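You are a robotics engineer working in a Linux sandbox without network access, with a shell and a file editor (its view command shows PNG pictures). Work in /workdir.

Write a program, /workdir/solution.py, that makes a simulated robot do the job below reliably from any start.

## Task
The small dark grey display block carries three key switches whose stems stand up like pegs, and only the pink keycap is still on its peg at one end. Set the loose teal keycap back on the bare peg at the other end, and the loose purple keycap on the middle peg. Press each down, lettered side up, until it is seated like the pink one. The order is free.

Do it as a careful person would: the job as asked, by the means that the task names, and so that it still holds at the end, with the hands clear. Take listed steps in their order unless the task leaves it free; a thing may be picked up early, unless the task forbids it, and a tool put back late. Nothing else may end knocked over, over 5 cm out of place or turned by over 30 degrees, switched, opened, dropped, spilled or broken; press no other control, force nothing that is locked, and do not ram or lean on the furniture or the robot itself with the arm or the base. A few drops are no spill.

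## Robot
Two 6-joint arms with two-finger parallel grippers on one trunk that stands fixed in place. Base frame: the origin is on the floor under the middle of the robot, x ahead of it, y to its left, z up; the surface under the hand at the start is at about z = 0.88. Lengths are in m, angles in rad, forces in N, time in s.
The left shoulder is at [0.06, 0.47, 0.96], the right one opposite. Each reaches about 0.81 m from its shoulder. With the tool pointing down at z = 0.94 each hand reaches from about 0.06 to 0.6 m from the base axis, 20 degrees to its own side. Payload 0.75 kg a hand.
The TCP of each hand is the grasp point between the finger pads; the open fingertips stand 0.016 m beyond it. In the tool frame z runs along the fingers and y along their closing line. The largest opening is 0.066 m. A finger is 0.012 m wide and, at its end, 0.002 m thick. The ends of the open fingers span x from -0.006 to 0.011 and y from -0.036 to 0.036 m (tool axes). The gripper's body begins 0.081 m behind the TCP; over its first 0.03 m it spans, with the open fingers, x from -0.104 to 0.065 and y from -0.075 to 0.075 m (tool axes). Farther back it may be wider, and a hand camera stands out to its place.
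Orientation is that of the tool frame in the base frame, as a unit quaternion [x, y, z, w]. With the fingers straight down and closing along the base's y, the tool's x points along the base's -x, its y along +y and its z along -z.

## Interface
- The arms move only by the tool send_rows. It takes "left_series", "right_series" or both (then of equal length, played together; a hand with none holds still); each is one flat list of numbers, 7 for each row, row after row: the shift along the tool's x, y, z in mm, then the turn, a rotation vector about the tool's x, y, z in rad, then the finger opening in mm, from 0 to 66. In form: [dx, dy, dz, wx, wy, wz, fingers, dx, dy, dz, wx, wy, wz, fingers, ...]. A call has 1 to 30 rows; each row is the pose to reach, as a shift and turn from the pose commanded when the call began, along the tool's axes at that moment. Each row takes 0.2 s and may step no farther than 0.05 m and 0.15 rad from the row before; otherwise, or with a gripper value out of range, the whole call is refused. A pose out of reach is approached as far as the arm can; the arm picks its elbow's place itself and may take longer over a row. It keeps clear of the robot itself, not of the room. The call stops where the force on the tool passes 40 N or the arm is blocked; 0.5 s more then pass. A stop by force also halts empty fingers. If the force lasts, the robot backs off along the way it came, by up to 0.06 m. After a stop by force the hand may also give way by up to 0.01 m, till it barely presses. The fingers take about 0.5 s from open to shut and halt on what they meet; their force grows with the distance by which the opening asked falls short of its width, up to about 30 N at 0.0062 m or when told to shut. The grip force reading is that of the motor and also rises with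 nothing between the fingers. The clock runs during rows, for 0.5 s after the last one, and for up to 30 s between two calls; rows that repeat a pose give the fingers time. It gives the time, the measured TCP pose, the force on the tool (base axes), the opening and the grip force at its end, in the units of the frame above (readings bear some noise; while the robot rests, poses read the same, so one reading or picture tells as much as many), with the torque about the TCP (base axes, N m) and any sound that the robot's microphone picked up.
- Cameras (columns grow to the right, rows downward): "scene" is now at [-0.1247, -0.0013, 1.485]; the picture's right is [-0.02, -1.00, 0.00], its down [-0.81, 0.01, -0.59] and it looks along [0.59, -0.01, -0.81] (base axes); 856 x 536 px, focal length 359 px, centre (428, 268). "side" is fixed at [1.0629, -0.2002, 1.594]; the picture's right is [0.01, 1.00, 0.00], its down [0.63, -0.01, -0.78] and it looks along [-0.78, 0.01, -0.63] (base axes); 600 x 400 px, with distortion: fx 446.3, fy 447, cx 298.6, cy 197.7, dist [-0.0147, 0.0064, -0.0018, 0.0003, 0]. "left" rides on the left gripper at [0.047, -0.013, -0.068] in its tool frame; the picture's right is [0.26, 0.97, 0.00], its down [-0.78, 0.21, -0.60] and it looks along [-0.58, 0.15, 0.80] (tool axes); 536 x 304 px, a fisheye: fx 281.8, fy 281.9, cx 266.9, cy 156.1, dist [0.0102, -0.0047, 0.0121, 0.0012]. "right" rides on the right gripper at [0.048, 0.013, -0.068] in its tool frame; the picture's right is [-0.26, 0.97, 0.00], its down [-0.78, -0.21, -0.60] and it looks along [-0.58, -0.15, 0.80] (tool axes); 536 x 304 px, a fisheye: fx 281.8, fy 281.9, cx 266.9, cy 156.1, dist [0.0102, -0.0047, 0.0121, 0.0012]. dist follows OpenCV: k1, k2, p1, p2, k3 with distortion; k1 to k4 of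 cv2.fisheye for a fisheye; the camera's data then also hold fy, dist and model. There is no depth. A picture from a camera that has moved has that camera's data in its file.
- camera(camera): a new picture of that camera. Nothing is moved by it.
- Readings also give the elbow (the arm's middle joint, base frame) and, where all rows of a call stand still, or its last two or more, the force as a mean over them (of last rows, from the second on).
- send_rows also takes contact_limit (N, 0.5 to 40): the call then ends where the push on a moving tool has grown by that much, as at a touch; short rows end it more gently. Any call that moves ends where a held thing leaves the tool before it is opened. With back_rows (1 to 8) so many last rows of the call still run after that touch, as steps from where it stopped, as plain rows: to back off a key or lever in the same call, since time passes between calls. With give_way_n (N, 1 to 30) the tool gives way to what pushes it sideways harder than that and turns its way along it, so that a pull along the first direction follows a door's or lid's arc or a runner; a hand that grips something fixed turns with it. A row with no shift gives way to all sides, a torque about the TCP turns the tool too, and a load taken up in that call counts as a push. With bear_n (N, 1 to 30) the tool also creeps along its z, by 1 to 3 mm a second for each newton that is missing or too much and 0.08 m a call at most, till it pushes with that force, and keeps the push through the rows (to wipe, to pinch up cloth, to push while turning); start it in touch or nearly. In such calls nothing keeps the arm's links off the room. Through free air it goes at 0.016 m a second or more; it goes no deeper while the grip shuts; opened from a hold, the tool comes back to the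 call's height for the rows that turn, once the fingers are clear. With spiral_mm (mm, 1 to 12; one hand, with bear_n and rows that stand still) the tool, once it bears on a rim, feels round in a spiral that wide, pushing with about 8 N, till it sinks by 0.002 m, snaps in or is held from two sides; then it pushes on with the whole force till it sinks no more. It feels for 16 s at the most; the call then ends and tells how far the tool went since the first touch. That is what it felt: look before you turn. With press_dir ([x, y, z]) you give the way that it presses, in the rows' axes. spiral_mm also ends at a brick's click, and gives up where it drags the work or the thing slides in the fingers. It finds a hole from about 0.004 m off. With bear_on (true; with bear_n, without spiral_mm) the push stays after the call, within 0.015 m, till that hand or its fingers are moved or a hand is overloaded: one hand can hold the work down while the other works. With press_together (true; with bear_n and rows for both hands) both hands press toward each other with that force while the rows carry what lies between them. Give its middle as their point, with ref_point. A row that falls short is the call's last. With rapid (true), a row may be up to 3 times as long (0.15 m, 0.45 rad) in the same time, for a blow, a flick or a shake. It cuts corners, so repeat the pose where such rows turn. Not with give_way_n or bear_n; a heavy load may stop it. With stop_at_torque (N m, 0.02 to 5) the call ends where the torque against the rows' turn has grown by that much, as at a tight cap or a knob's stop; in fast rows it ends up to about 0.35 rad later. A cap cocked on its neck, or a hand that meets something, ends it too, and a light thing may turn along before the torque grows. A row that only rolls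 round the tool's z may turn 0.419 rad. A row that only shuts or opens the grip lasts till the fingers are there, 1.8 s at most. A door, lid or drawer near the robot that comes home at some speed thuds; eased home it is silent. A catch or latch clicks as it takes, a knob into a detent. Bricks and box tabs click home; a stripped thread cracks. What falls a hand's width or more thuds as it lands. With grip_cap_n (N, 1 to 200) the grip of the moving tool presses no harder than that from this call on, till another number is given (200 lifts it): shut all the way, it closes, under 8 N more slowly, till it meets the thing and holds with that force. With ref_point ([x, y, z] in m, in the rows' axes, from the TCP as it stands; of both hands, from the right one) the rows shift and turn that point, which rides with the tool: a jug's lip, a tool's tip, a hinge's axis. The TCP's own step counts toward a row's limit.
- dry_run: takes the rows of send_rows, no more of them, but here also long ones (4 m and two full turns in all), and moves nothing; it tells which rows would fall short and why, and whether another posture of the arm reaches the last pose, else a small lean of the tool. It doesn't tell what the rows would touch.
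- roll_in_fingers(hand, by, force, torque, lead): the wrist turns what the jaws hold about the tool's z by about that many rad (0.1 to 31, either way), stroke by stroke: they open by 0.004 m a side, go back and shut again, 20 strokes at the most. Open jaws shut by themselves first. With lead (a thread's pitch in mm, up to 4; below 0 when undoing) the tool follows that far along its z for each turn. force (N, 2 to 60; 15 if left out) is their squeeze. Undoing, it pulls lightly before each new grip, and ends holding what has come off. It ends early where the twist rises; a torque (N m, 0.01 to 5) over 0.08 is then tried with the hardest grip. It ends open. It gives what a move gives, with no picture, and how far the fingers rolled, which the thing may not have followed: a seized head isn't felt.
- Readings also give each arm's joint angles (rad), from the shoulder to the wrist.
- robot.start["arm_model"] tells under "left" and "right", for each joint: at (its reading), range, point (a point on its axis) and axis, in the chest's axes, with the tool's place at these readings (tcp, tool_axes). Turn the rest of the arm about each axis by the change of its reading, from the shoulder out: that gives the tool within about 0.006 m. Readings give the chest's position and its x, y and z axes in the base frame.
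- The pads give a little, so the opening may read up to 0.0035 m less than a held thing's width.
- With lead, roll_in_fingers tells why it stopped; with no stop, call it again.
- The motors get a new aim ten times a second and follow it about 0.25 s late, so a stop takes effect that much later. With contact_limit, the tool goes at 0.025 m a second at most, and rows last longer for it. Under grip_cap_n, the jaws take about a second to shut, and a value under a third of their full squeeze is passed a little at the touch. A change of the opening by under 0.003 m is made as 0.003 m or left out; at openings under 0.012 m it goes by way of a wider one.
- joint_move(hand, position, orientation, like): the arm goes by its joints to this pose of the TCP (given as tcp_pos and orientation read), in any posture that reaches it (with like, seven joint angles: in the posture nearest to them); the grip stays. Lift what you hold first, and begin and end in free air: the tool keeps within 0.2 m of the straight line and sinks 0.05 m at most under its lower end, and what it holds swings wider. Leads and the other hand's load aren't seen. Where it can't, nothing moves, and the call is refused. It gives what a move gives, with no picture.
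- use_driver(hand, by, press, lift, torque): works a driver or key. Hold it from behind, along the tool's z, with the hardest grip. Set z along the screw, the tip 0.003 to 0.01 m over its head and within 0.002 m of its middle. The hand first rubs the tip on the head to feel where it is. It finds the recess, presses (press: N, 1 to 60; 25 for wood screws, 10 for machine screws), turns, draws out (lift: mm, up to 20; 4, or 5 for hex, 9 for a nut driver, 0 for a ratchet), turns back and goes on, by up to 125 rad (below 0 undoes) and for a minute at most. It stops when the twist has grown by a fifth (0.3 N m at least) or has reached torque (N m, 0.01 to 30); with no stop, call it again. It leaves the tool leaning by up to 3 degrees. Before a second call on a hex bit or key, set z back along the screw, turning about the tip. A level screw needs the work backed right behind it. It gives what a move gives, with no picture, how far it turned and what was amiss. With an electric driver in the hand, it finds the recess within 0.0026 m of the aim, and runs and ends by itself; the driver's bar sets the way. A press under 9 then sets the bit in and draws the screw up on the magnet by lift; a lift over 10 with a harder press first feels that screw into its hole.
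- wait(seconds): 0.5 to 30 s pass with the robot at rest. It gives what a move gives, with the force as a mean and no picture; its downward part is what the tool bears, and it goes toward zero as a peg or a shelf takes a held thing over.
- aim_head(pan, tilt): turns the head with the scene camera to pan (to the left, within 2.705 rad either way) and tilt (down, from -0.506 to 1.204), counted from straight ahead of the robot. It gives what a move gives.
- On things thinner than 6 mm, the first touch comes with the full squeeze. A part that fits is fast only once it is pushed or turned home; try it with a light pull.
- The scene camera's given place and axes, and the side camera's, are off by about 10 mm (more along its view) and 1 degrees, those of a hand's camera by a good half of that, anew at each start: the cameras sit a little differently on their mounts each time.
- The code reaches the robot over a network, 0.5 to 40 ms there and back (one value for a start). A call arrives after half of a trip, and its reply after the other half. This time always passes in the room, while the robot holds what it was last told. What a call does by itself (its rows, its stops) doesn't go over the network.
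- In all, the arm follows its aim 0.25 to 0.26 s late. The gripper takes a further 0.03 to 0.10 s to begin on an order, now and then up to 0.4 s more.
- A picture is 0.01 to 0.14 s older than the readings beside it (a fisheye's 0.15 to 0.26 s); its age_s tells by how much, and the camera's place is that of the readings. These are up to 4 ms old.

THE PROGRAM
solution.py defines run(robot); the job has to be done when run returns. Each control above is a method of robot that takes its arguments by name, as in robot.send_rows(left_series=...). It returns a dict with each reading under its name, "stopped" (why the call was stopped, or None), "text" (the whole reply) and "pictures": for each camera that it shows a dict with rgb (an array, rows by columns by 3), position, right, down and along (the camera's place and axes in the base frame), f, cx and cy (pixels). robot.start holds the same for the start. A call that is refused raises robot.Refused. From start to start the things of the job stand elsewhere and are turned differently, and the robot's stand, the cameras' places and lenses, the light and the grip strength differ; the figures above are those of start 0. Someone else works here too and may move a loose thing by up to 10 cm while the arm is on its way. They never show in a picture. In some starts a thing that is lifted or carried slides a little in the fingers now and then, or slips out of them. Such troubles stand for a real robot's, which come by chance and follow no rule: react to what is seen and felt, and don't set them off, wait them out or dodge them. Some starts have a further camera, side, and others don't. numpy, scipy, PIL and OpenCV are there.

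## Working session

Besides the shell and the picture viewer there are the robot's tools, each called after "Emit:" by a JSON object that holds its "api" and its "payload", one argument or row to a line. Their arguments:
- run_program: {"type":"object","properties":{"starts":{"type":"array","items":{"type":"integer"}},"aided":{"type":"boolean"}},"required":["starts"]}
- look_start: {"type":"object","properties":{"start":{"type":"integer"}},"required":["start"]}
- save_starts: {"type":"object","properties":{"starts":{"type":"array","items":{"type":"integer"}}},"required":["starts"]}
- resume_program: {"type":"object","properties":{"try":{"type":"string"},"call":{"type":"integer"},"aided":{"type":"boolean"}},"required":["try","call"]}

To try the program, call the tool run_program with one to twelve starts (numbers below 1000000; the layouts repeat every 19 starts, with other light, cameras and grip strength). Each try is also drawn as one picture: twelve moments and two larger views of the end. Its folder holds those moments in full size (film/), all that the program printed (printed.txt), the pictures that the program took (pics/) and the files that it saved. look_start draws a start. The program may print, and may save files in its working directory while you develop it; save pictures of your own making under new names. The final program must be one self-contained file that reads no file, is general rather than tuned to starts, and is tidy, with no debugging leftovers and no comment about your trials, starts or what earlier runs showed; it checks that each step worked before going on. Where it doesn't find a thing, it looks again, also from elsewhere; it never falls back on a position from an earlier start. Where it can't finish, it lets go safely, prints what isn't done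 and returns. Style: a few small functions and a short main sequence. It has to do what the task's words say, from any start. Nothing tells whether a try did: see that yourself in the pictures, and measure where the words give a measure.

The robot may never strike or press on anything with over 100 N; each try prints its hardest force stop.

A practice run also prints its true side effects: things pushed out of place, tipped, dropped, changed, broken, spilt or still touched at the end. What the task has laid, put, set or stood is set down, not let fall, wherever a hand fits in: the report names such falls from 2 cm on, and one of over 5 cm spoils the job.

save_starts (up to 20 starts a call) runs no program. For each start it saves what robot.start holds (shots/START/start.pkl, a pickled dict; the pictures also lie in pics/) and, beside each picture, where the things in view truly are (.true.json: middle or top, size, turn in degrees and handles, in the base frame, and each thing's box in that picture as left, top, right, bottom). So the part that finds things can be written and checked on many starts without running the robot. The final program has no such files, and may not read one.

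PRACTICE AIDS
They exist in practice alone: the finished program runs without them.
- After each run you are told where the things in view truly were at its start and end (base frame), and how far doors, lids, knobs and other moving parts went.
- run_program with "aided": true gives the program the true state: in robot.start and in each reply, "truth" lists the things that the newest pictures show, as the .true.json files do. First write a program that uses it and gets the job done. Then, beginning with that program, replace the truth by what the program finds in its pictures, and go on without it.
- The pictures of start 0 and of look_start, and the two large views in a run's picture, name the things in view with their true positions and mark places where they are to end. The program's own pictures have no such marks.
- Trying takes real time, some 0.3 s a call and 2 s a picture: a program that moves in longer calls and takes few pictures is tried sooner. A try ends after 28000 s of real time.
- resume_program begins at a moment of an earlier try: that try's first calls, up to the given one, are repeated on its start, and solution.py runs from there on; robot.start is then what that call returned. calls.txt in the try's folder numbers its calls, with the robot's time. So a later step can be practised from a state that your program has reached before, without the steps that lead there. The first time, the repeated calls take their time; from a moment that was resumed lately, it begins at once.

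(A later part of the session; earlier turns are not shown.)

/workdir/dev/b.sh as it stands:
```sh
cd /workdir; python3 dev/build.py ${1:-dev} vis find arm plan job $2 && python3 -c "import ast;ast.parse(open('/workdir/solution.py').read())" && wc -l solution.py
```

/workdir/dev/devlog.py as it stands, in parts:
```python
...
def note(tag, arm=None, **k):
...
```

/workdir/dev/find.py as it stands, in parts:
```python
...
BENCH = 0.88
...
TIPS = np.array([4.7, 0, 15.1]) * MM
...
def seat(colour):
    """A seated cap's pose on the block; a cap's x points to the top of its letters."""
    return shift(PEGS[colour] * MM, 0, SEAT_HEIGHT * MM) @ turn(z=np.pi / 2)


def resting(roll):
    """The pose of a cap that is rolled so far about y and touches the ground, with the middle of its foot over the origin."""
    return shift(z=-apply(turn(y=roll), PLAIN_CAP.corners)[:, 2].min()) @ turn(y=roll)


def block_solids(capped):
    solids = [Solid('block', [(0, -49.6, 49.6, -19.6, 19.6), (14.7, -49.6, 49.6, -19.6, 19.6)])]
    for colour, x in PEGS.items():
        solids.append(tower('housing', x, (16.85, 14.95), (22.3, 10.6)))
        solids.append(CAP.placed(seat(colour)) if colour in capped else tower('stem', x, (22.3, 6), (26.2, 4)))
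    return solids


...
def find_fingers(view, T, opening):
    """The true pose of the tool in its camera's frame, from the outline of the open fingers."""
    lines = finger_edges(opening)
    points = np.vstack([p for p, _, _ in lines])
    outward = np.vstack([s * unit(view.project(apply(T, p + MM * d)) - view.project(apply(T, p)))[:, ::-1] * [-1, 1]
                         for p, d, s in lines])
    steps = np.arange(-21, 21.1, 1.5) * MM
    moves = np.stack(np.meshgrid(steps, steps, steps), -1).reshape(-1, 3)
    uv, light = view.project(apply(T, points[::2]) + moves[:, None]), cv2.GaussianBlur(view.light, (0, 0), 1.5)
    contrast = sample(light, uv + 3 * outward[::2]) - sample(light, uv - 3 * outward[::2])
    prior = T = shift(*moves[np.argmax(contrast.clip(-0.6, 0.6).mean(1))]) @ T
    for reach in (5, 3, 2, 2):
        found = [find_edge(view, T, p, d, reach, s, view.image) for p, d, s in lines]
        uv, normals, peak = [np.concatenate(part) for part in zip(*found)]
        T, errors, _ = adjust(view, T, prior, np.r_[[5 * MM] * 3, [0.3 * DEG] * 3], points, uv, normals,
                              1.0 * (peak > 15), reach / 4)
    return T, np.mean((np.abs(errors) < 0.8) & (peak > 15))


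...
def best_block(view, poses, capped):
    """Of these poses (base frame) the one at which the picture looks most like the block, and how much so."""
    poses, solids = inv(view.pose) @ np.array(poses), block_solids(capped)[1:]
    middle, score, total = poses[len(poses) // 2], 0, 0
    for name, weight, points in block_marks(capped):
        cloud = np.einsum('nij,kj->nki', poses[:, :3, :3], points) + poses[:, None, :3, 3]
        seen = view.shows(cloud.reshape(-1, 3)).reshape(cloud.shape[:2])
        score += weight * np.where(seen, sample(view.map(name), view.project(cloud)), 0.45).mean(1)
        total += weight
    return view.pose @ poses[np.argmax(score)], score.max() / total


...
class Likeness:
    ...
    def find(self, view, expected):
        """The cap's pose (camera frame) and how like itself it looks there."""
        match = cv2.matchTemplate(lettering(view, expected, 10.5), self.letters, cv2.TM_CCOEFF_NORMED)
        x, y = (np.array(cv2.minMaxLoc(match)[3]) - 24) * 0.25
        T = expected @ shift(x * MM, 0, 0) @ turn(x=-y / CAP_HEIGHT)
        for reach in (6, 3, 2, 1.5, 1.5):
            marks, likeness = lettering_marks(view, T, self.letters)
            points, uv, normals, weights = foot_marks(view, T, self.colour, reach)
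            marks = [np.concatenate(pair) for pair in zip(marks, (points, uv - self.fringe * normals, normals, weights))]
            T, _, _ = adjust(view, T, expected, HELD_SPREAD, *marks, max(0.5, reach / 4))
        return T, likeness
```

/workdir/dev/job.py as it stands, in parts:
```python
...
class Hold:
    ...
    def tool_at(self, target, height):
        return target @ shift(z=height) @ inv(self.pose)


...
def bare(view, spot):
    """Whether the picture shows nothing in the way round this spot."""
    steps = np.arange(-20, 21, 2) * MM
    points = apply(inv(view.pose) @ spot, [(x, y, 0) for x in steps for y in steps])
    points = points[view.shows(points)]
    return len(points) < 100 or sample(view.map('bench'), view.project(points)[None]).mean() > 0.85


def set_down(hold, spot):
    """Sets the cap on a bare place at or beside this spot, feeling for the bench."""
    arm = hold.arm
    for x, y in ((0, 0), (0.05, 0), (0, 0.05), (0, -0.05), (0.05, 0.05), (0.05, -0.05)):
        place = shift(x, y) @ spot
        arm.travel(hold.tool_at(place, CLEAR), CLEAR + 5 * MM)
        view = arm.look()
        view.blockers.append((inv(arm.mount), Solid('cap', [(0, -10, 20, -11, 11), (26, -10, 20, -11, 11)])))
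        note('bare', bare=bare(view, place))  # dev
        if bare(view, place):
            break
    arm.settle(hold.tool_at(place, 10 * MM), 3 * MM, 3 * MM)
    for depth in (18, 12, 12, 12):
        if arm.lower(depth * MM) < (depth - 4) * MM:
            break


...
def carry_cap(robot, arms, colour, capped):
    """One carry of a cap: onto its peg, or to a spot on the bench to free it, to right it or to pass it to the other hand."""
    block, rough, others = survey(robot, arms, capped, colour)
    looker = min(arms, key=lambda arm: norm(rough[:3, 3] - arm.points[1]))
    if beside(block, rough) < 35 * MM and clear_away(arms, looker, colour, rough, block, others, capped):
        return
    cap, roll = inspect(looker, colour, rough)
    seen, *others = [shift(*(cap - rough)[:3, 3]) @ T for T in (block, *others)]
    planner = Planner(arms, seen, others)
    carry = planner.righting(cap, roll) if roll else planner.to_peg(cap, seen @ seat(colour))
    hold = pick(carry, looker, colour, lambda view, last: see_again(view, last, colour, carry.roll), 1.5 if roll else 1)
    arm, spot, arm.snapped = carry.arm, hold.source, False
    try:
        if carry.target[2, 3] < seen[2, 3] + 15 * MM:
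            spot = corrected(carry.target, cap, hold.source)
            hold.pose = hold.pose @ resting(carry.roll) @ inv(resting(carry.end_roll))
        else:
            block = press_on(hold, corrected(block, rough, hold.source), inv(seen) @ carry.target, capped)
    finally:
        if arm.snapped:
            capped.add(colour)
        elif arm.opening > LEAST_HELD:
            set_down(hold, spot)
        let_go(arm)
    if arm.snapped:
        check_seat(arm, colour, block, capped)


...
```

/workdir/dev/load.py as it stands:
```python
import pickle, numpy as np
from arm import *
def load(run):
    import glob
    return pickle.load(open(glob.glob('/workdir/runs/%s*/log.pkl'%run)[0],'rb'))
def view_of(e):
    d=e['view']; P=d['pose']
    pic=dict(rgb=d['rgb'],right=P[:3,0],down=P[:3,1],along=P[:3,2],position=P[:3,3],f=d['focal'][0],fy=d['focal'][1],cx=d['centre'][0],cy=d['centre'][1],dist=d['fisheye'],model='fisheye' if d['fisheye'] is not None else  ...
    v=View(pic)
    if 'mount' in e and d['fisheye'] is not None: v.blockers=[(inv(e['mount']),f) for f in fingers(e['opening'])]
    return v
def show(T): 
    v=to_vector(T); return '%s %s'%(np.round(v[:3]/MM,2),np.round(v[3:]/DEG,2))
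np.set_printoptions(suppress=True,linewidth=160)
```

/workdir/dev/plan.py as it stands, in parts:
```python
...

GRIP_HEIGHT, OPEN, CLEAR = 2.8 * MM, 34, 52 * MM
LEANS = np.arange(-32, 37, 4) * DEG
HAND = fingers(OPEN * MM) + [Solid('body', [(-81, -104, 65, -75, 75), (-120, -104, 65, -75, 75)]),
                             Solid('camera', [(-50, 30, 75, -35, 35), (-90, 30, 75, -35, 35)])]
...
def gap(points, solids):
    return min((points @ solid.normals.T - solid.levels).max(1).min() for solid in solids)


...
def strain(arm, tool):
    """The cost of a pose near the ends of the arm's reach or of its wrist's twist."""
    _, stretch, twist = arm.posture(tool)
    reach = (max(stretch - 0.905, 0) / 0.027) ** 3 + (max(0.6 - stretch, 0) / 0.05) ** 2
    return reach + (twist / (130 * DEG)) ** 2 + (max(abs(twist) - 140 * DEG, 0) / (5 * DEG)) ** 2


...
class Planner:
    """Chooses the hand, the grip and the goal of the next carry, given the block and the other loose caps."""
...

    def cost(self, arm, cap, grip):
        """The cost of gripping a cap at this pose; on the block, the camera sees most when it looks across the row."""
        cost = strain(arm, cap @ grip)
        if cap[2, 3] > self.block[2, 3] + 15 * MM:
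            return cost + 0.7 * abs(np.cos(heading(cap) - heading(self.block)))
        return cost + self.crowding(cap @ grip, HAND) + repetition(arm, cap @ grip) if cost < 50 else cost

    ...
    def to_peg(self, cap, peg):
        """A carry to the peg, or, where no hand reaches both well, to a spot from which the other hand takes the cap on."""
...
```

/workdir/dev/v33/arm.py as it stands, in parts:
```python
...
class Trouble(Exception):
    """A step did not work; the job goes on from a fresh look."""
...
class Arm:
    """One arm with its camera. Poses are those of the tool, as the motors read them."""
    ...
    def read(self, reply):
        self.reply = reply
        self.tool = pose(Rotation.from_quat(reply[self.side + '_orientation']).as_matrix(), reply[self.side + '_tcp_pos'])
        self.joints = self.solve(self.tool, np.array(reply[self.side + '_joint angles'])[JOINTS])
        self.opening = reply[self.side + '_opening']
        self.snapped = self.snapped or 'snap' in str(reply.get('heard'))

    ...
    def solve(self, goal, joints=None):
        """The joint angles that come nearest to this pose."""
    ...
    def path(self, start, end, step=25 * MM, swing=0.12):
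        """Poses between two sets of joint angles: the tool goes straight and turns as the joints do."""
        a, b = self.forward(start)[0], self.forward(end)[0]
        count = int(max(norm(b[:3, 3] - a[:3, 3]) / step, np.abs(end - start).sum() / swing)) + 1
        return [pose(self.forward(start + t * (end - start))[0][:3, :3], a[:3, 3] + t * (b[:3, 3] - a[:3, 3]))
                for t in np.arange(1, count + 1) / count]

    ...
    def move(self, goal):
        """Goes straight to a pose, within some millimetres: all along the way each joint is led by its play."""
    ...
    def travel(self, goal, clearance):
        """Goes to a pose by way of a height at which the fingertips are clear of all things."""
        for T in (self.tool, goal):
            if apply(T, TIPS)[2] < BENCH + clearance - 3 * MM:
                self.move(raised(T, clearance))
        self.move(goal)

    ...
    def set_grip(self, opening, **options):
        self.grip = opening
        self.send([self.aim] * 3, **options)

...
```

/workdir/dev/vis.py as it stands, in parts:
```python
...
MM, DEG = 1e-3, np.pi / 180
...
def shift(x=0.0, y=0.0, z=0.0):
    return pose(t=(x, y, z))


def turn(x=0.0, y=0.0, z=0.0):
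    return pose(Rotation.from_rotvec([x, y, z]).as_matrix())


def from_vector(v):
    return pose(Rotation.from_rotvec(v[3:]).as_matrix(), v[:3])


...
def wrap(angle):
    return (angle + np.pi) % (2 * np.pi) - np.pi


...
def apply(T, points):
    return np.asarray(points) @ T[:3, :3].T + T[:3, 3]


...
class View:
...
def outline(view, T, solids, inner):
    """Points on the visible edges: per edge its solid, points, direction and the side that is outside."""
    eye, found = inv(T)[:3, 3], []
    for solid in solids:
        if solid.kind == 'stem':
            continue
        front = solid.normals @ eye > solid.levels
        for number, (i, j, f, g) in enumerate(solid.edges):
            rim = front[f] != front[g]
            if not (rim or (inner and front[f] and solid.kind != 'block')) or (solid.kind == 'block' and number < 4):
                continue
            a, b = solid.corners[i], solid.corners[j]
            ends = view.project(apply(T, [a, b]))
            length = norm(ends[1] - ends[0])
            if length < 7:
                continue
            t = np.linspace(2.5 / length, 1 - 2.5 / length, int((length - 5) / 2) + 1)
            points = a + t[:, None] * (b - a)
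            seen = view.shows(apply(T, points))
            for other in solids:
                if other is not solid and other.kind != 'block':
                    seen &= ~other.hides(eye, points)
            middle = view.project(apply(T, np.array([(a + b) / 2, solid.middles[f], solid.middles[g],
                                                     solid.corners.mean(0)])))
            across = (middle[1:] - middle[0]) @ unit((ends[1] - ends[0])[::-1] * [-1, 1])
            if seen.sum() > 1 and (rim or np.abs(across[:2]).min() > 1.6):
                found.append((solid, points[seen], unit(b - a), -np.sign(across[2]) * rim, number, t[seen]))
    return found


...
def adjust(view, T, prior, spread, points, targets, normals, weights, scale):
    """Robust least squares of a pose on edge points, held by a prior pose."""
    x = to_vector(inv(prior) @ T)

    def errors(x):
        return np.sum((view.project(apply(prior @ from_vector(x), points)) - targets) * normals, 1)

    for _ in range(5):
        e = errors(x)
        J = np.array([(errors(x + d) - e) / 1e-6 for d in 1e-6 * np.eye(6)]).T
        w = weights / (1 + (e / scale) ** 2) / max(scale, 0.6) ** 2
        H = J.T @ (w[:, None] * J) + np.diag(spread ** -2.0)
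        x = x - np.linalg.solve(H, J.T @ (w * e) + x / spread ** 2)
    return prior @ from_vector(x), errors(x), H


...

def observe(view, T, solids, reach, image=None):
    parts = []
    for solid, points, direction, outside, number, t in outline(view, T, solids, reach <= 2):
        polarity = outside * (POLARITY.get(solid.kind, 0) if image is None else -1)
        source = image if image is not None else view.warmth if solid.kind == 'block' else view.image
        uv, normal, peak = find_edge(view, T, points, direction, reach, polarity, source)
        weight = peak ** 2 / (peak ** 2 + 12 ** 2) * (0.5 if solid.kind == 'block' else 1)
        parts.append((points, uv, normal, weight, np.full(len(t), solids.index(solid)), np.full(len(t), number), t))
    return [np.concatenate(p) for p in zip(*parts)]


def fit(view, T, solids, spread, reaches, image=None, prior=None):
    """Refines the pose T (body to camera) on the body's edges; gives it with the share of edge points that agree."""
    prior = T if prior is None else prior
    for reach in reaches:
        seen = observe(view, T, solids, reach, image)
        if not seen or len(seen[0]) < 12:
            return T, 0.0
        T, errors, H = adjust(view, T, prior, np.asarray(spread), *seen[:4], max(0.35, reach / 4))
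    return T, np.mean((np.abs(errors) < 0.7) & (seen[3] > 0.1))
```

```bash
cd /workdir && ls runs/034_start57 runs/034_start57/film; grep -n "" runs/034_start57/log.txt | sed -n '28,125p' | grep -v "settle\|look" | cut -d: -f2- | cut -c1-200
```

```text
runs/034_start57:
calls.txt
film
film.png
log.pkl
log.txt
pics
printed.txt
solution.py

runs/034_start57/film:
00_0s.png
01_102s.png
02_187s.png
03_391s.png
04_500s.png
05_582s.png
06_688s.png
07_751s.png
08_802s.png
09_852s.png
10_902s.png
11_952s.png
28 cap {roll: 0, agree: 0.9, v: [455.14, 203.07, 880.66, 6.05, -3.18, -4.94]}
29 aside {aside: 0.41, miss: [1.6, -0.86, 13.32, -0.65, -0.07, -0.35]}
30 send l t38.6 p[458.1, 199.7, 908.5] lag[-1.0, 0.7, -2.4] F[2.2, -2.6, 0.8] op34.0 g0.1  
33 cap {roll: 0, agree: 0.89, v: [454.86, 202.35, 880.71, 6.26, -3.33, -4.71]}
34 aside {aside: 0.89, miss: [1.19, 0.19, 8.56, -0.45, 0.22, -0.21]}
35 send l t41.2 p[458.0, 200.3, 904.5] lag[-0.3, 0.7, 2.3] F[-9.7, 9.2, -1.2] op34.0 g0.0  
36 send l t41.9 p[458.0, 200.2, 904.3] lag[-0.1, 0.4, 4.5] F[-1.1, 0.8, 3.6] op34.0 g0.1  
37 send l t42.6 p[457.0, 201.3, 900.7] lag[-0.9, 1.3, 3.1] F[-11.3, 10.9, -0.7] op34.0 g0.1  
38 send l t43.4 p[456.7, 201.2, 899.0] lag[-1.1, 1.2, 2.1] F[-13.5, 12.5, -1.5] op34.0 g0.1  
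39 sunk {miss: -0.84}
41 cap {roll: 0, agree: 0.9, v: [454.59, 201.52, 881.08, 6.05, -3.0, -4.71]}
42 aside {aside: 1.96, miss: [-0.95, 1.87, -1.05, 0.75, 1.09, -0.19]}
43 send l t47.8 p[456.9, 200.5, 899.2] lag[-0.9, 0.5, 2.3] F[-11.0, 9.5, 0.2] op17.2 g3.8  {grip_cap_n: 3}
44 send l t48.9 p[457.0, 200.3, 899.3] lag[-0.8, 0.3, 2.4] F[-9.0, 8.8, -0.8] op17.2 g4.2  {grip_cap_n: 5}
45 send l t50.2 p[455.4, 199.6, 947.5] lag[-2.0, 0.3, -17.8] F[-1.4, 0.8, -8.5] op17.2 g4.0  
46 send l t53.6 p[473.2, 71.7, 949.2] lag[-1.2, 1.5, 1.2] F[-16.4, 20.4, -4.9] op16.8 g2.5  
48 held {like: 0.95, op: 16.8, d: [1.25, 0.13, -0.61, -12.82, -0.9, 0.14]}
49 sight {agree: 0.91, b: [487.01, 46.01, 878.5]}
50 send l t57.8 p[472.5, 72.6, 954.8] lag[-1.0, 1.3, -8.2] F[-12.7, 13.9, -6.1] op16.8 g2.6  
51 send l t60.3 p[453.4, 190.5, 951.1] lag[1.2, -3.5, -12.4] F[15.1, -15.8, 0.6] op16.8 g3.2  
53 bare {bare: np.True_}
54 send l t63.5 p[455.3, 193.9, 910.7] lag[-0.5, 0.4, -0.9] F[-3.2, 2.6, -0.4] op16.8 g2.7  
56 send l t66.6 p[455.5, 193.6, 904.7] lag[1.9, -2.1, 17.2] F[-12.9, 11.7, 13.6] op16.3 g5.4  
57 send l t67.7 p[455.3, 193.4, 904.6] lag[-0.9, 0.2, -2.5] F[-5.0, 3.3, 0.6] op16.4 g6.6  
58 send l t69.0 p[456.1, 195.8, 906.0] lag[-0.1, 2.6, -1.1] F[-4.3, 4.8, 3.5] op27.8 g0.1  
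59 send l t70.2 p[455.4, 195.9, 939.9] lag[-1.0, 1.1, -18.5] F[-1.3, 1.8, -8.8] op28.4 g0.1  
60 trouble {what: "its peg was out of this hands reach"}
61 send l t71.5 p[455.6, 195.1, 984.4] lag[0.8, -1.2, -17.8] F[-1.3, 2.3, -9.0] op28.4 g0.0  
62 send l t76.5 p[327.3, 359.6, 1063.6] lag[3.1, -3.1, -3.1] F[12.8, -5.6, 5.0] op28.4 g0.0  
63 send l t77.8 p[326.5, 360.4, 1063.5] lag[2.3, -2.3, -3.2] F[11.0, -4.4, 3.8] op66.0 g0.0  
64 send r t78.7 p[327.3, -362.1, 1059.7] lag[-4.6, -3.3, 0.1] F[-10.4, -5.6, -8.7] op66.0 g0.0  
65 send r t79.8 p[327.5, -362.0, 1059.9] lag[-4.4, -3.2, 0.3] F[-9.1, -5.6, -7.9] op66.0 g0.1  
66 survey {block: [0.46, 0.05, 0.88, -0.0, -0.0, -1.52], caps: {teal: [0.434, 0.201], purple: [0.414, -0.013]}}
67 send l t84.7 p[431.2, 201.8, 949.8] lag[-0.2, 2.2, 2.0] F[-14.8, 12.1, -4.2] op66.0 g0.0  
69 cap {roll: 0, agree: 0.76, v: [451.68, 209.48, 876.55, 5.02, -2.59, -4.24]}
70 plan {side: left, cost: 3.48, lean: 12.0, roll: [0.0, 0.0], yaws: [-94.13, -87.0], to: [479.02, 86.3, 903.45]}
71 send l t89.3 p[432.0, 200.7, 949.4] lag[0.6, 1.1, 1.6] F[-3.3, 2.9, 1.2] op33.2 g0.1  
72 send l t93.2 p[448.7, 218.8, 943.8] lag[-0.8, -0.9, -11.6] F[17.4, -11.7, 2.3] op33.2 g0.1  
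74 cap {roll: 0, agree: 0.78, v: [447.53, 209.65, 871.12, 6.45, -2.42, -4.45]}
75 aside {aside: 26.42, miss: [-21.0, 3.1, 51.78, -0.38, -1.84, 0.27]}
76 send l t96.9 p[446.6, 201.6, 902.2] lag[-1.7, 0.6, -1.4] F[1.3, -0.3, 0.1] op33.2 g0.1  
79 cap {roll: 0, agree: 0.85, v: [447.61, 205.44, 875.64, 6.13, -1.78, -4.72]}
80 aside {aside: 3.74, miss: [-2.88, 0.09, 7.82, 0.56, 0.29, 0.18]}
81 send l t100.4 p[447.1, 195.9, 902.2] lag[-1.4, -1.8, -1.8] F[4.7, -3.6, 1.5] op33.2 g0.1  
83 send l t102.1 p[448.6, 197.5, 900.7] lag[0.0, -0.8, -3.3] F[3.1, -0.9, -1.1] op33.2 g0.1  
86 cap {roll: 0, agree: 0.82, v: [447.7, 205.27, 875.48, 6.33, -1.58, -4.43]}
87 aside {aside: 0.99, miss: [0.98, 1.96, 6.72, 0.17, -0.1, -0.36]}
88 send l t104.8 p[448.4, 197.7, 897.9] lag[1.0, -1.4, 4.5] F[-1.8, 1.8, 3.7] op33.2 g0.1  
89 send l t105.6 p[447.8, 198.0, 895.8] lag[0.6, -1.2, 4.4] F[0.0, 1.7, 4.6] op33.2 g0.1  
90 send l t106.3 p[447.5, 197.9, 895.3] lag[0.4, -1.4, 4.9] F[-1.8, 2.1, 2.9] op33.2 g0.1  
91 send l t107.0 p[447.4, 197.7, 894.3] lag[0.4, -1.7, 4.6] F[-3.4, 4.5, 2.5] op33.2 g0.1  
92 sunk {miss: 0.42}
94 cap {roll: 0, agree: 0.88, v: [447.51, 204.51, 875.9, 6.37, -1.72, -4.45]}
95 aside {aside: 1.14, miss: [0.87, 0.69, -0.2, -0.43, 0.17, -0.58]}
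96 send l t110.9 p[446.2, 197.9, 892.9] lag[-0.8, -1.5, 3.2] F[-5.7, 3.6, 3.1] op17.0 g3.6  {grip_cap_n: 3}
97 send l t112.0 p[446.3, 197.9, 892.8] lag[-0.7, -1.5, 3.1] F[-6.5, 3.6, 2.6] op17.0 g3.9  {grip_cap_n: 5}
98 send l t113.3 p[446.3, 196.8, 945.8] lag[-0.9, -0.7, -19.3] F[-1.1, 1.1, -9.0] op17.2 g4.4  
99 send l t115.4 p[451.5, 164.2, 944.8] lag[0.0, 0.0, 0.0] F[0.5, -0.9, -0.4] op0.0 g0.0 stopped in row 5 (left hand): the held thing left the tool; the commanded pose is now the measured one {stopped
100 send l t116.1 p[451.7, 164.4, 944.8] lag[-0.4, -0.4, -2.4] F[1.6, -2.2, -0.5] op0.0 g0.0  
101 send l t117.4 p[451.9, 164.6, 944.8] lag[-0.2, -0.2, -2.4] F[1.1, -3.1, 0.1] op28.0 g0.0  
102 send l t118.5 p[450.6, 166.1, 982.4] lag[-1.0, 1.1, -15.8] F[-1.1, 0.1, -8.9] op28.0 g0.1  
103 trouble {what: stopped in row 5 (left hand): the held thing left the tool; the commanded pose is now the measured one}
104 send l t119.5 p[450.0, 166.7, 983.9] lag[-0.6, 0.6, -11.6] F[0.8, -1.2, -7.3] op28.0 g0.0  
105 send l t125.4 p[325.5, 364.0, 1065.5] lag[0.8, 0.1, -1.2] F[12.5, -5.6, 4.6] op28.0 g0.1  
106 send l t126.8 p[325.0, 364.8, 1065.5] lag[0.3, 0.9, -1.2] F[10.1, -5.2, 3.8] op66.0 g0.1  
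107 send r t127.7 p[328.9, -360.5, 1060.3] lag[-2.9, -1.7, 0.7] F[2.0, -0.7, 0.3] op66.0 g0.1  
108 send r t128.8 p[328.8, -360.2, 1060.3] lag[-3.0, -1.4, 0.7] F[-3.6, -0.4, -1.9] op66.0 g0.1  
109 survey {block: [0.46, 0.05, 0.88, -0.0, -0.0, -1.52], caps: {teal: [0.291, 0.223], purple: [0.415, -0.013]}}
110 send l t133.3 p[289.5, 224.3, 953.7] lag[0.1, 3.1, 5.5] F[-7.2, 8.4, -1.8] op66.0 g0.1  
112 cap {T: None, roll: 0, agree: 0.0, v: None}
113 cap {roll: 3.14, agree: 0.98, v: [307.32, 231.07, 877.49, 3.27, 0.43, -44.04]}
114 send l t137.2 p[304.3, 230.5, 952.4] lag[-1.9, 0.5, 3.4] F[-11.2, 9.8, -4.2] op66.0 g0.1  
116 cap {T: None, roll: 0, agree: 0.0, v: None}
117 cap {roll: 3.14, agree: 0.98, v: [305.52, 231.79, 876.8, 1.15, -1.68, 46.17]}
118 plan {side: left, cost: 1.64, lean: -32.0, roll: [180.0, 112.0], yaws: [-43.82, -135.0], to: [310.0, 210.0, 876.65]}
119 send l t142.9 p[305.4, 229.9, 952.9] lag[-0.8, -0.1, 3.9] F[-3.7, 2.4, 0.2] op33.0 g0.0  
120 send l t148.5 p[327.5, 208.9, 944.6] lag[0.3, 0.9, 3.8] F[-14.4, 13.5, -3.0] op33.0 g0.1  
122 cap {roll: 3.14, agree: 0.95, v: [307.73, 232.32, 880.3, 2.48, -0.41, -42.64]}
123 aside {aside: 8.47, miss: [20.62, -0.03, 51.06, -0.34, -0.22, -0.64]}
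124 send l t151.8 p[317.7, 221.3, 909.1] lag[1.4, -1.3, 1.2] F[0.4, 0.0, -0.7] op33.0 g0.1  
```

```bash
cd /workdir/dev && cat > t49.py <<'E'
# did the block or a cap change place between surveys without being carried?
from load import *
import glob
for d in sorted(glob.glob('/workdir/runs/02[4-9]_*')+glob.glob('/workdir/runs/03*')):
    try: L=pickle.load(open(d+'/log.pkl','rb'))
    except Exception: continue
    S=[(i,e) for i,e in enumerate(L) if e['tag']=='survey' and e['block'] is not None]
    out=[]
    for (i,a),(j,b) in zip(S,S[1:]):
        m=norm(a['block'][:2]-b['block'][:2])/MM
        if m>15: out.append('block %d->%d %.0fmm %.0fdeg'%(i,j,m,wrap(a['block'][5]-b['block'][5])/DEG))
    T=[e['what'][:28] for e in L if e['tag']=='trouble' and ('longer' in e['what'] or 'been' in e['what'] or 'reach' in e['what'])]
    if out or T: print(d[14:],out,T)
E
python3 t49.py | cut -c1-260; cat ../runs/034_start57/printed.txt | head -20; python3 - <<'E'
import json,glob
f=sorted(glob.glob('/workdir/shots/0/**/*scene*.true.json',recursive=True))[0]
print(open(f).read()[:900])
E
```

```text
026_start3 [] ['its peg was out of this hand']
027_start23 [] ['it was not seen lying flat w', 'it was not seen lying flat w', 'it was not seen lying flat w', 'it was not seen lying flat w', 'it no longer lay as it had', 'it was not seen lying flat w', 'it no longer lay as it had', 'it was not seen lying f
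031_start0 [] ['the block was not seen where', 'the block was not seen where', 'the block was not seen where', 'the block was not seen where', 'the block was not seen where', 'the block was not seen where', 'the block was not seen where', 'the block was not se
031_start1 [] ['the block was not seen where', 'the block was not seen where', 'the block was not seen where']
031_start2 [] ['it no longer lay as it had']
032_start0 ['block 621->722 18mm 3deg'] ['it no longer lay as it had', 'it no longer lay as it had', 'it no longer lay as it had', 'it no longer lay as it had', 'it no longer lay as it had', 'it no longer lay as it had', 'it no longer lay as it had', 'it no lo
033_start38 [] ['it no longer lay as it had', 'the block was not seen where', 'it no longer lay as it had']
033_start42 [] ['it no longer lay as it had']
034_start46 [] ['it no longer lay as it had']
034_start57 [] ['its peg was out of this hand']
034_start76 [] ['its peg was out of this hand']
Not done: the teal cap; it was not found.
{"time_s": 0.0, "things": [{"name": "keycap display block", "centre": [0.481, 0.041, 0.893], "size": [0.1, 0.04, 0.026], "yaw": -86.0, "tilt": 0, "foot_top_z": [0.88, 0.906], "box": [382, 196, 426, 215]}, {"name": "index card", "centre": [0.43, -0.85, 0.88], "size": [0.127, 0.076, 0.0], "yaw": -86.0, "tilt": 0, "foot_top_z": [0.88, 0.88], "box": [752, 210, 824, 237]}, {"name": "keycap", "centre": [0.45, 0.2, 0.884], "size": [0.018, 0.018, 0.009], "yaw": -90.0, "tilt": 0, "foot_top_z": [0.88, 0.889], "box": [331, 213, 339, 220]}, {"name": "blue-stem key switch", "centre": [0.596, -0.59, 0.892], "size": [0.016, 0.016, 0.015], "yaw": -71.0, "tilt": 0, "foot_top_z": [0.884, 0.899], "box": [647, 169, 656, 175]}, {"name": "keycap", "centre": [0.483, 0.009, 0.911], "size": [0.018,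 0.018, 0.009], "yaw": -86.0, "tilt": 0, "foot_top_z": [0.907, 0.916], "box": [413, 194, 421, 202]}, {"name": "brown
```

View /workdir/start0/pics/000_scene.png

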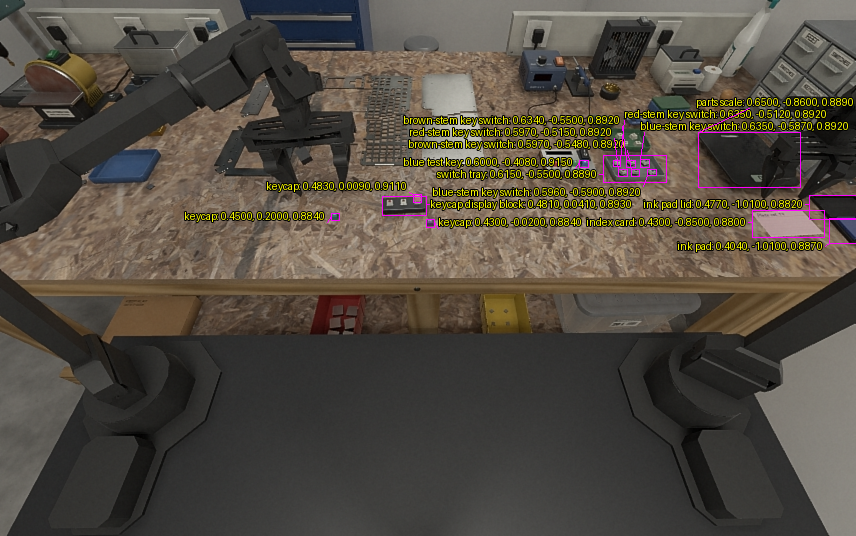

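```bash
cd /workdir/dev && cat > t50.py <<'E'
from load import *
import glob
R=[]
for d in sorted(glob.glob('/workdir/runs/02[7-9]_*')+glob.glob('/workdir/runs/03[034]*')):
    try: L=pickle.load(open(d+'/log.pkl','rb'))
    except Exception: continue
    new=False
    for e in L:
        if e['tag']=='plan': new=True;p=e
        if e['tag']=='aside' and new: m=e['miss']
        if e['tag']=='held' and new: new=False;R.append((e['d'][3],p['lean'],m[1],m[3],m[2],e['d'][2],p['side']=='left'))
R=np.array(R);print(len(R));print(np.histogram(R[:,0],np.arange(-18,19,3)))
for r in R[np.abs(R[:,0])>7]: print(np.round(r,1))
print(np.corrcoef(R.T)[0])
E
python3 t50.py; mkdir -p v34 && cp vis.py find.py arm.py plan.py job.py v34/
```

```text
86
(array([ 0,  2,  1,  6, 14, 26, 29,  5,  1,  2,  0,  0]), array([-18, -15, -12,  -9,  -6,  -3,   0,   3,   6,   9,  12,  15,  18]))
[-7.1  0.  -1.4  0.4 -0.2  0.   1. ]
[ 9.2  0.  -0.6  0.7 -1.8 -0.8  1. ]
[-14.   24.    1.3   1.5   0.2  -0.3   1. ]
[ 11.9 -12.   -1.4   0.4  -0.7  -1.    1. ]
[-12.8  12.    1.9   0.7  -1.   -0.6   1. ]
[-11.9  16.   -0.5   0.6  -0.1  -0.3   1. ]
[ 1.          0.01942525 -0.19906004 -0.08377225 -0.07952979 -0.00027255 -0.23019048]
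```

```bash
cd /workdir/dev && cat t46.py
```

```text
# planned carries on the 19 layouts, from the true places
from load import *
from job import *
import pickle,glob,json
class R: pass
for s in range(19):
    r=R(); r.start=pickle.load(open('/workdir/shots/%d/start.pkl'%s,'rb'))
    arms=[Arm(r,'left'),Arm(r,'right')]
    th={}
    for f in glob.glob('/workdir/shots/%d/pics/*.true.json'%s):
        d=json.load(open(f)); d=d if isinstance(d,list) else d.get('things',d)
        for t in d:
            if t.get('centre'): th[(t['name'],tuple(np.round(t['centre'],3)))]=t
    b=[t for t in th.values() if 'display block' in t['name']][0]
    caps=sorted([t['centre'] for t in th.values() if t['name']=='keycap' and t['centre'][2]<.9],key=lambda p:-p[1])
    yaw=b['yaw']
    if yaw is None: print(b); break
    block=shift(*b['centre'][:2],BENCH)@turn(z=yaw*DEG); out=[]
    for colour,p in zip(('teal','purple'),caps):
        c=Planner(arms,block,[]).to_peg(shift(*p[:2],BENCH),block@seat(colour))
        out.append('%s c%.1f l%.0f s%.3f/%.3f %s'%(c.arm.side[0],c.cost,np.arcsin(c.grip[0,2])/DEG,c.arm.posture(c.source@c.grip)[1],c.arm.posture(c.target@c.grip)[1],'relay' if c.target[2,3]<.89 else ''))
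    print(s,np.round(b['centre'][:2],3),round(yaw),' | '.join(out))
```

```bash
cd /workdir/dev && cat > t51.py <<'E'
from load import *
from job import *
import pickle,glob,json
class R: pass
for s in range(19):
    r=R(); r.start=pickle.load(open('/workdir/shots/%d/start.pkl'%s,'rb'))
    arms=[Arm(r,'left'),Arm(r,'right')]
    th={}
    for f in glob.glob('/workdir/shots/%d/pics/*.true.json'%s):
        d=json.load(open(f)); d=d if isinstance(d,list) else d.get('things',d)
        for t in d:
            if t.get('centre'): th[(t['name'],tuple(np.round(t['centre'],3)))]=t
    b=[t for t in th.values() if 'display block' in t['name']][0]
    caps=sorted([t['centre'] for t in th.values() if t['name']=='keycap' and t['centre'][2]<.9],key=lambda p:-p[1])
    block=shift(*b['centre'][:2],BENCH)@turn(z=b['yaw']*DEG); out=[]
    for colour,p in zip(('teal','purple'),caps):
        P=Planner(arms,block,[]);c=P.to_peg(shift(*p[:2],BENCH),block@seat(colour))
        a=c.arm;way=a.path(a.solve(c.source@c.grip),a.solve(c.target@c.grip),5*MM)
        way=[shift(z=BENCH+25*MM-apply(T,TIPS)[2])@T for T in way]
        g=np.array([gap(apply(inv(T),P.obstacles),HAND) for T in way])
        D=norm(c.source[:2,3]-c.target[:2,3])/MM
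        out.append('x %.2f dist %3.0f low %3.0f'%(p[0],D,D*np.argmax(g<25*MM)/len(way)))
    print(s,np.round(b['centre'][:2],3),' | '.join(out))
E
python3 t51.py
```

```text
0 [0.481 0.041] x 0.45 dist 130 low  68 | x 0.43 dist  80 low   0
1 [0.319 0.061] x 0.40 dist 104 low  43 | x 0.38 dist 145 low  53
2 [0.308 0.07 ] x 0.40 dist  91 low  23 | x 0.38 dist 157 low  89
3 [ 0.312 -0.003] x 0.40 dist 155 low  80 | x 0.38 dist  95 low  20
4 [0.478 0.11 ] x 0.40 dist  95 low  15 | x 0.38 dist  70 low   0
5 [0.295 0.033] x 0.40 dist 125 low  67 | x 0.38 dist 175 low  73
6 [0.274 0.002] x 0.40 dist 201 low 126 | x 0.38 dist 128 low  28
7 [0.274 0.13 ] x 0.40 dist 165 low  66 | x 0.38 dist 184 low 104
8 [0.281 0.079] x 0.40 dist 150 low  73 | x 0.38 dist  81 low   0
9 [0.431 0.024] x 0.40 dist  52 low   0 | x 0.38 dist 153 low  72
10 [0.256 0.084] x 0.40 dist 172 low 118 | x 0.38 dist 162 low  59
11 [0.299 0.012] x 0.40 dist 220 low 145 | x 0.38 dist  87 low   0
12 [0.291 0.029] x 0.40 dist 134 low  65 | x 0.38 dist 133 low  59
13 [0.462 0.068] x 0.40 dist  71 low   0 | x 0.38 dist  70 low   0
14 [0.364 0.021] x 0.40 dist  85 low  14 | x 0.38 dist 142 low  47
15 [0.438 0.04 ] x 0.40 dist  94 low   0 | x 0.38 dist  90 low   0
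16 [0.273 0.003] x 0.40 dist 176 low 100 | x 0.38 dist 130 low  48
17 [0.353 0.072] x 0.40 dist 107 low  37 | x 0.38 dist  96 low  14
18 [0.346 0.124] x 0.40 dist  80 low  19 | x 0.38 dist 148 low  67
```

```bash
cd /workdir/dev && python3 - <<'E'
import re
p=open('plan.py').read()
p=p.replace("GRIP_HEIGHT, OPEN, CLEAR = 2.8 * MM, 34, 52 * MM","GRIP_HEIGHT, OPEN, LOW, CLEAR = 2.8 * MM, 34, 20 * MM, 52 * MM")
p=p.replace('''    def cost(self, arm, cap, grip):
''','''    def headroom(self, arm, goal):
        """How high to carry a cap across the bench: low, so that it cannot fall far, unless something lies near the way."""
        way = [shift(z=LOW) @ T for T in arm.path(arm.joints, arm.solve(goal), 10 * MM)]
        return LOW if min(gap(apply(inv(T), self.obstacles), HAND) for T in way) > 18 * MM else CLEAR

    def cost(self, arm, cap, grip):
''')
open('plan.py','w').write(p)
j=open('job.py').read()
j=j.replace('def set_down(hold, spot):','def set_down(hold, spot, height=CLEAR):')
j=j.replace("arm.travel(hold.tool_at(place, CLEAR), CLEAR + 5 * MM)","arm.travel(hold.tool_at(place, height), spot[2, 3] - BENCH + height + 5 * MM)")
j=j.replace('''        if bare(view, place):
            break
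''','''        if bare(view, place):
            break
        height = CLEAR
''')
j=j.replace("note('bare', bare=bare(view, place))","note('bare', bare=bare(view, place), height=height / MM)")
j=j.replace("arm, spot, arm.snapped = carry.arm, hold.source, False","arm, spot, height, arm.snapped = carry.arm, hold.source, CLEAR, False")
j=j.replace('''inv(resting(carry.end_roll))
''','''inv(resting(carry.end_roll))
            height = planner.headroom(arm, hold.tool_at(spot, 0))
''')
j=j.replace("            set_down(hold, spot)\n","            set_down(hold, spot, height)\n")
open('job.py','w').write(j)
f=open('find.py').read()
f=f.replace('''    poses, solids = inv(view.pose) @ np.array(poses), block_solids(capped)[1:]
    middle, score, total = poses[len(poses) // 2], 0, 0
''','''    poses, score, total = inv(view.pose) @ np.array(poses), 0, 0
''')
open('find.py','w').write(f)
v=open('vis.py').read()
v=v.replace("return prior @ from_vector(x), errors(x), H","return prior @ from_vector(x), errors(x)").replace("T, errors, H = adjust(","T, errors = adjust(")
v=v.replace('''    for solid, points, direction, outside, number, t in outline(view, T, solids, reach <= 2):''','''    for solid, points, direction, outside in outline(view, T, solids, reach <= 2):''')
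v=v.replace('''        parts.append((points, uv, normal, weight, np.full(len(t), solids.index(solid)), np.full(len(t), number), t))''','''        parts.append((points, uv, normal, weight))''')
v=v.replace("-np.sign(across[2]) * rim, number, t[seen]))","-np.sign(across[2]) * rim))")
v=v.replace("*seen[:4], max(","*seen, max(")
v=v.replace('''def fit(view, T, solids, spread, reaches, image=None, prior=None):''','''def fit(view, T, solids, spread, reaches, image=None):''').replace("    prior = T if prior is None else prior\n","    prior = T\n")
v=v.replace('''def observe(view, T, solids, reach, image=None):
''','''def observe(view, T, solids, reach, image):
    """The edges of these solids as the picture shows them: points, places, normals, weights."""
''')
open('vis.py','w').write(v)
f=open('find.py').read()
f=f.replace("T, errors, _ = adjust(","T, errors = adjust(").replace("T, _, _ = adjust(","T, _ = adjust(")
open('find.py','w').write(f)
E
grep -n "prior=" *.py | grep -v "^t\|^x\|^e\|vis0\|geom" | head; grep -n "adjust(" vis.py find.py arm.py plan.py job.py; diff v34/job.py job.py; cat build.py
```

```text
vis.py:243:def adjust(view, T, prior, spread, points, targets, normals, weights, scale):
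vis.py:281:        T, errors = adjust(view, T, prior, np.asarray(spread), *seen, max(0.35, reach / 4))
find.py:57:        T, errors = adjust(view, T, prior, np.r_[[5 * MM] * 3, [0.3 * DEG] * 3], points, uv, normals,
find.py:229:            T, _ = adjust(view, T, expected, HELD_SPREAD, *marks, max(0.5, reach / 4))
206c206
< def set_down(hold, spot):
---
> def set_down(hold, spot, height=CLEAR):
211c211
<         arm.travel(hold.tool_at(place, CLEAR), CLEAR + 5 * MM)
---
>         arm.travel(hold.tool_at(place, height), spot[2, 3] - BENCH + height + 5 * MM)
214c214
<         note('bare', bare=bare(view, place))  # dev
---
>         note('bare', bare=bare(view, place), height=height / MM)  # dev
216a217
>         height = CLEAR
307c308
<     arm, spot, arm.snapped = carry.arm, hold.source, False
---
>     arm, spot, height, arm.snapped = carry.arm, hold.source, CLEAR, False
311a313
>             height = planner.headroom(arm, hold.tool_at(spot, 0))
318c320
<             set_down(hold, spot)
---
>             set_down(hold, spot, height)
import sys
dev = sys.argv[1] == 'dev'
out = []
for f in sys.argv[2:]:
    for l in open('/workdir/dev/' + f + '.py'):
        if l.rstrip().endswith('# dev') and (not dev or l.startswith('from ')): continue
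        out.append(l)
    out.append('\n')
if dev: out.append(open('/workdir/dev/devlog.py').read())
open('/workdir/solution.py', 'w').write(''.join(out))
```

```bash
cd /workdir/dev && sed -i 's/spot\[2, 3\] - BENCH + height + 5 \* MM/max(spot[2, 3] - BENCH, 0) + height + 5 * MM/' job.py && cat > r4.py <<'E'
from job import *  # dev
_press_on, _left = press_on, {}
def press_on(hold, block, place, capped):
    arm = hold.arm
    key = len(capped)
    if key in _left:
        return _press_on(hold, block, place, capped)
    _left[key] = 1
    rng = np.random.default_rng(int(abs(arm.tool[0, 3]) * 1e5) % 9973)
    arm.move(shift(z=40 * MM) @ arm.tool)
    goals = [hold.tool_at(hold.source @ shift(z=38 * MM) @ turn(y=s * rng.uniform(40, 52) * DEG), 0) for s in (-1, 1)]
    arm.move(min(goals, key=lambda T: strain(arm, T) + 30 * abs(T[2, 2] + 0.7)))
    note('DROP')
    arm.set_grip(26)
    arm.move(shift(z=25 * MM) @ arm.tool)
    arm.opening = 0
    raise Trouble('dropped on purpose')
E
sh b.sh dev r4
```

```text
1222 solution.py
```

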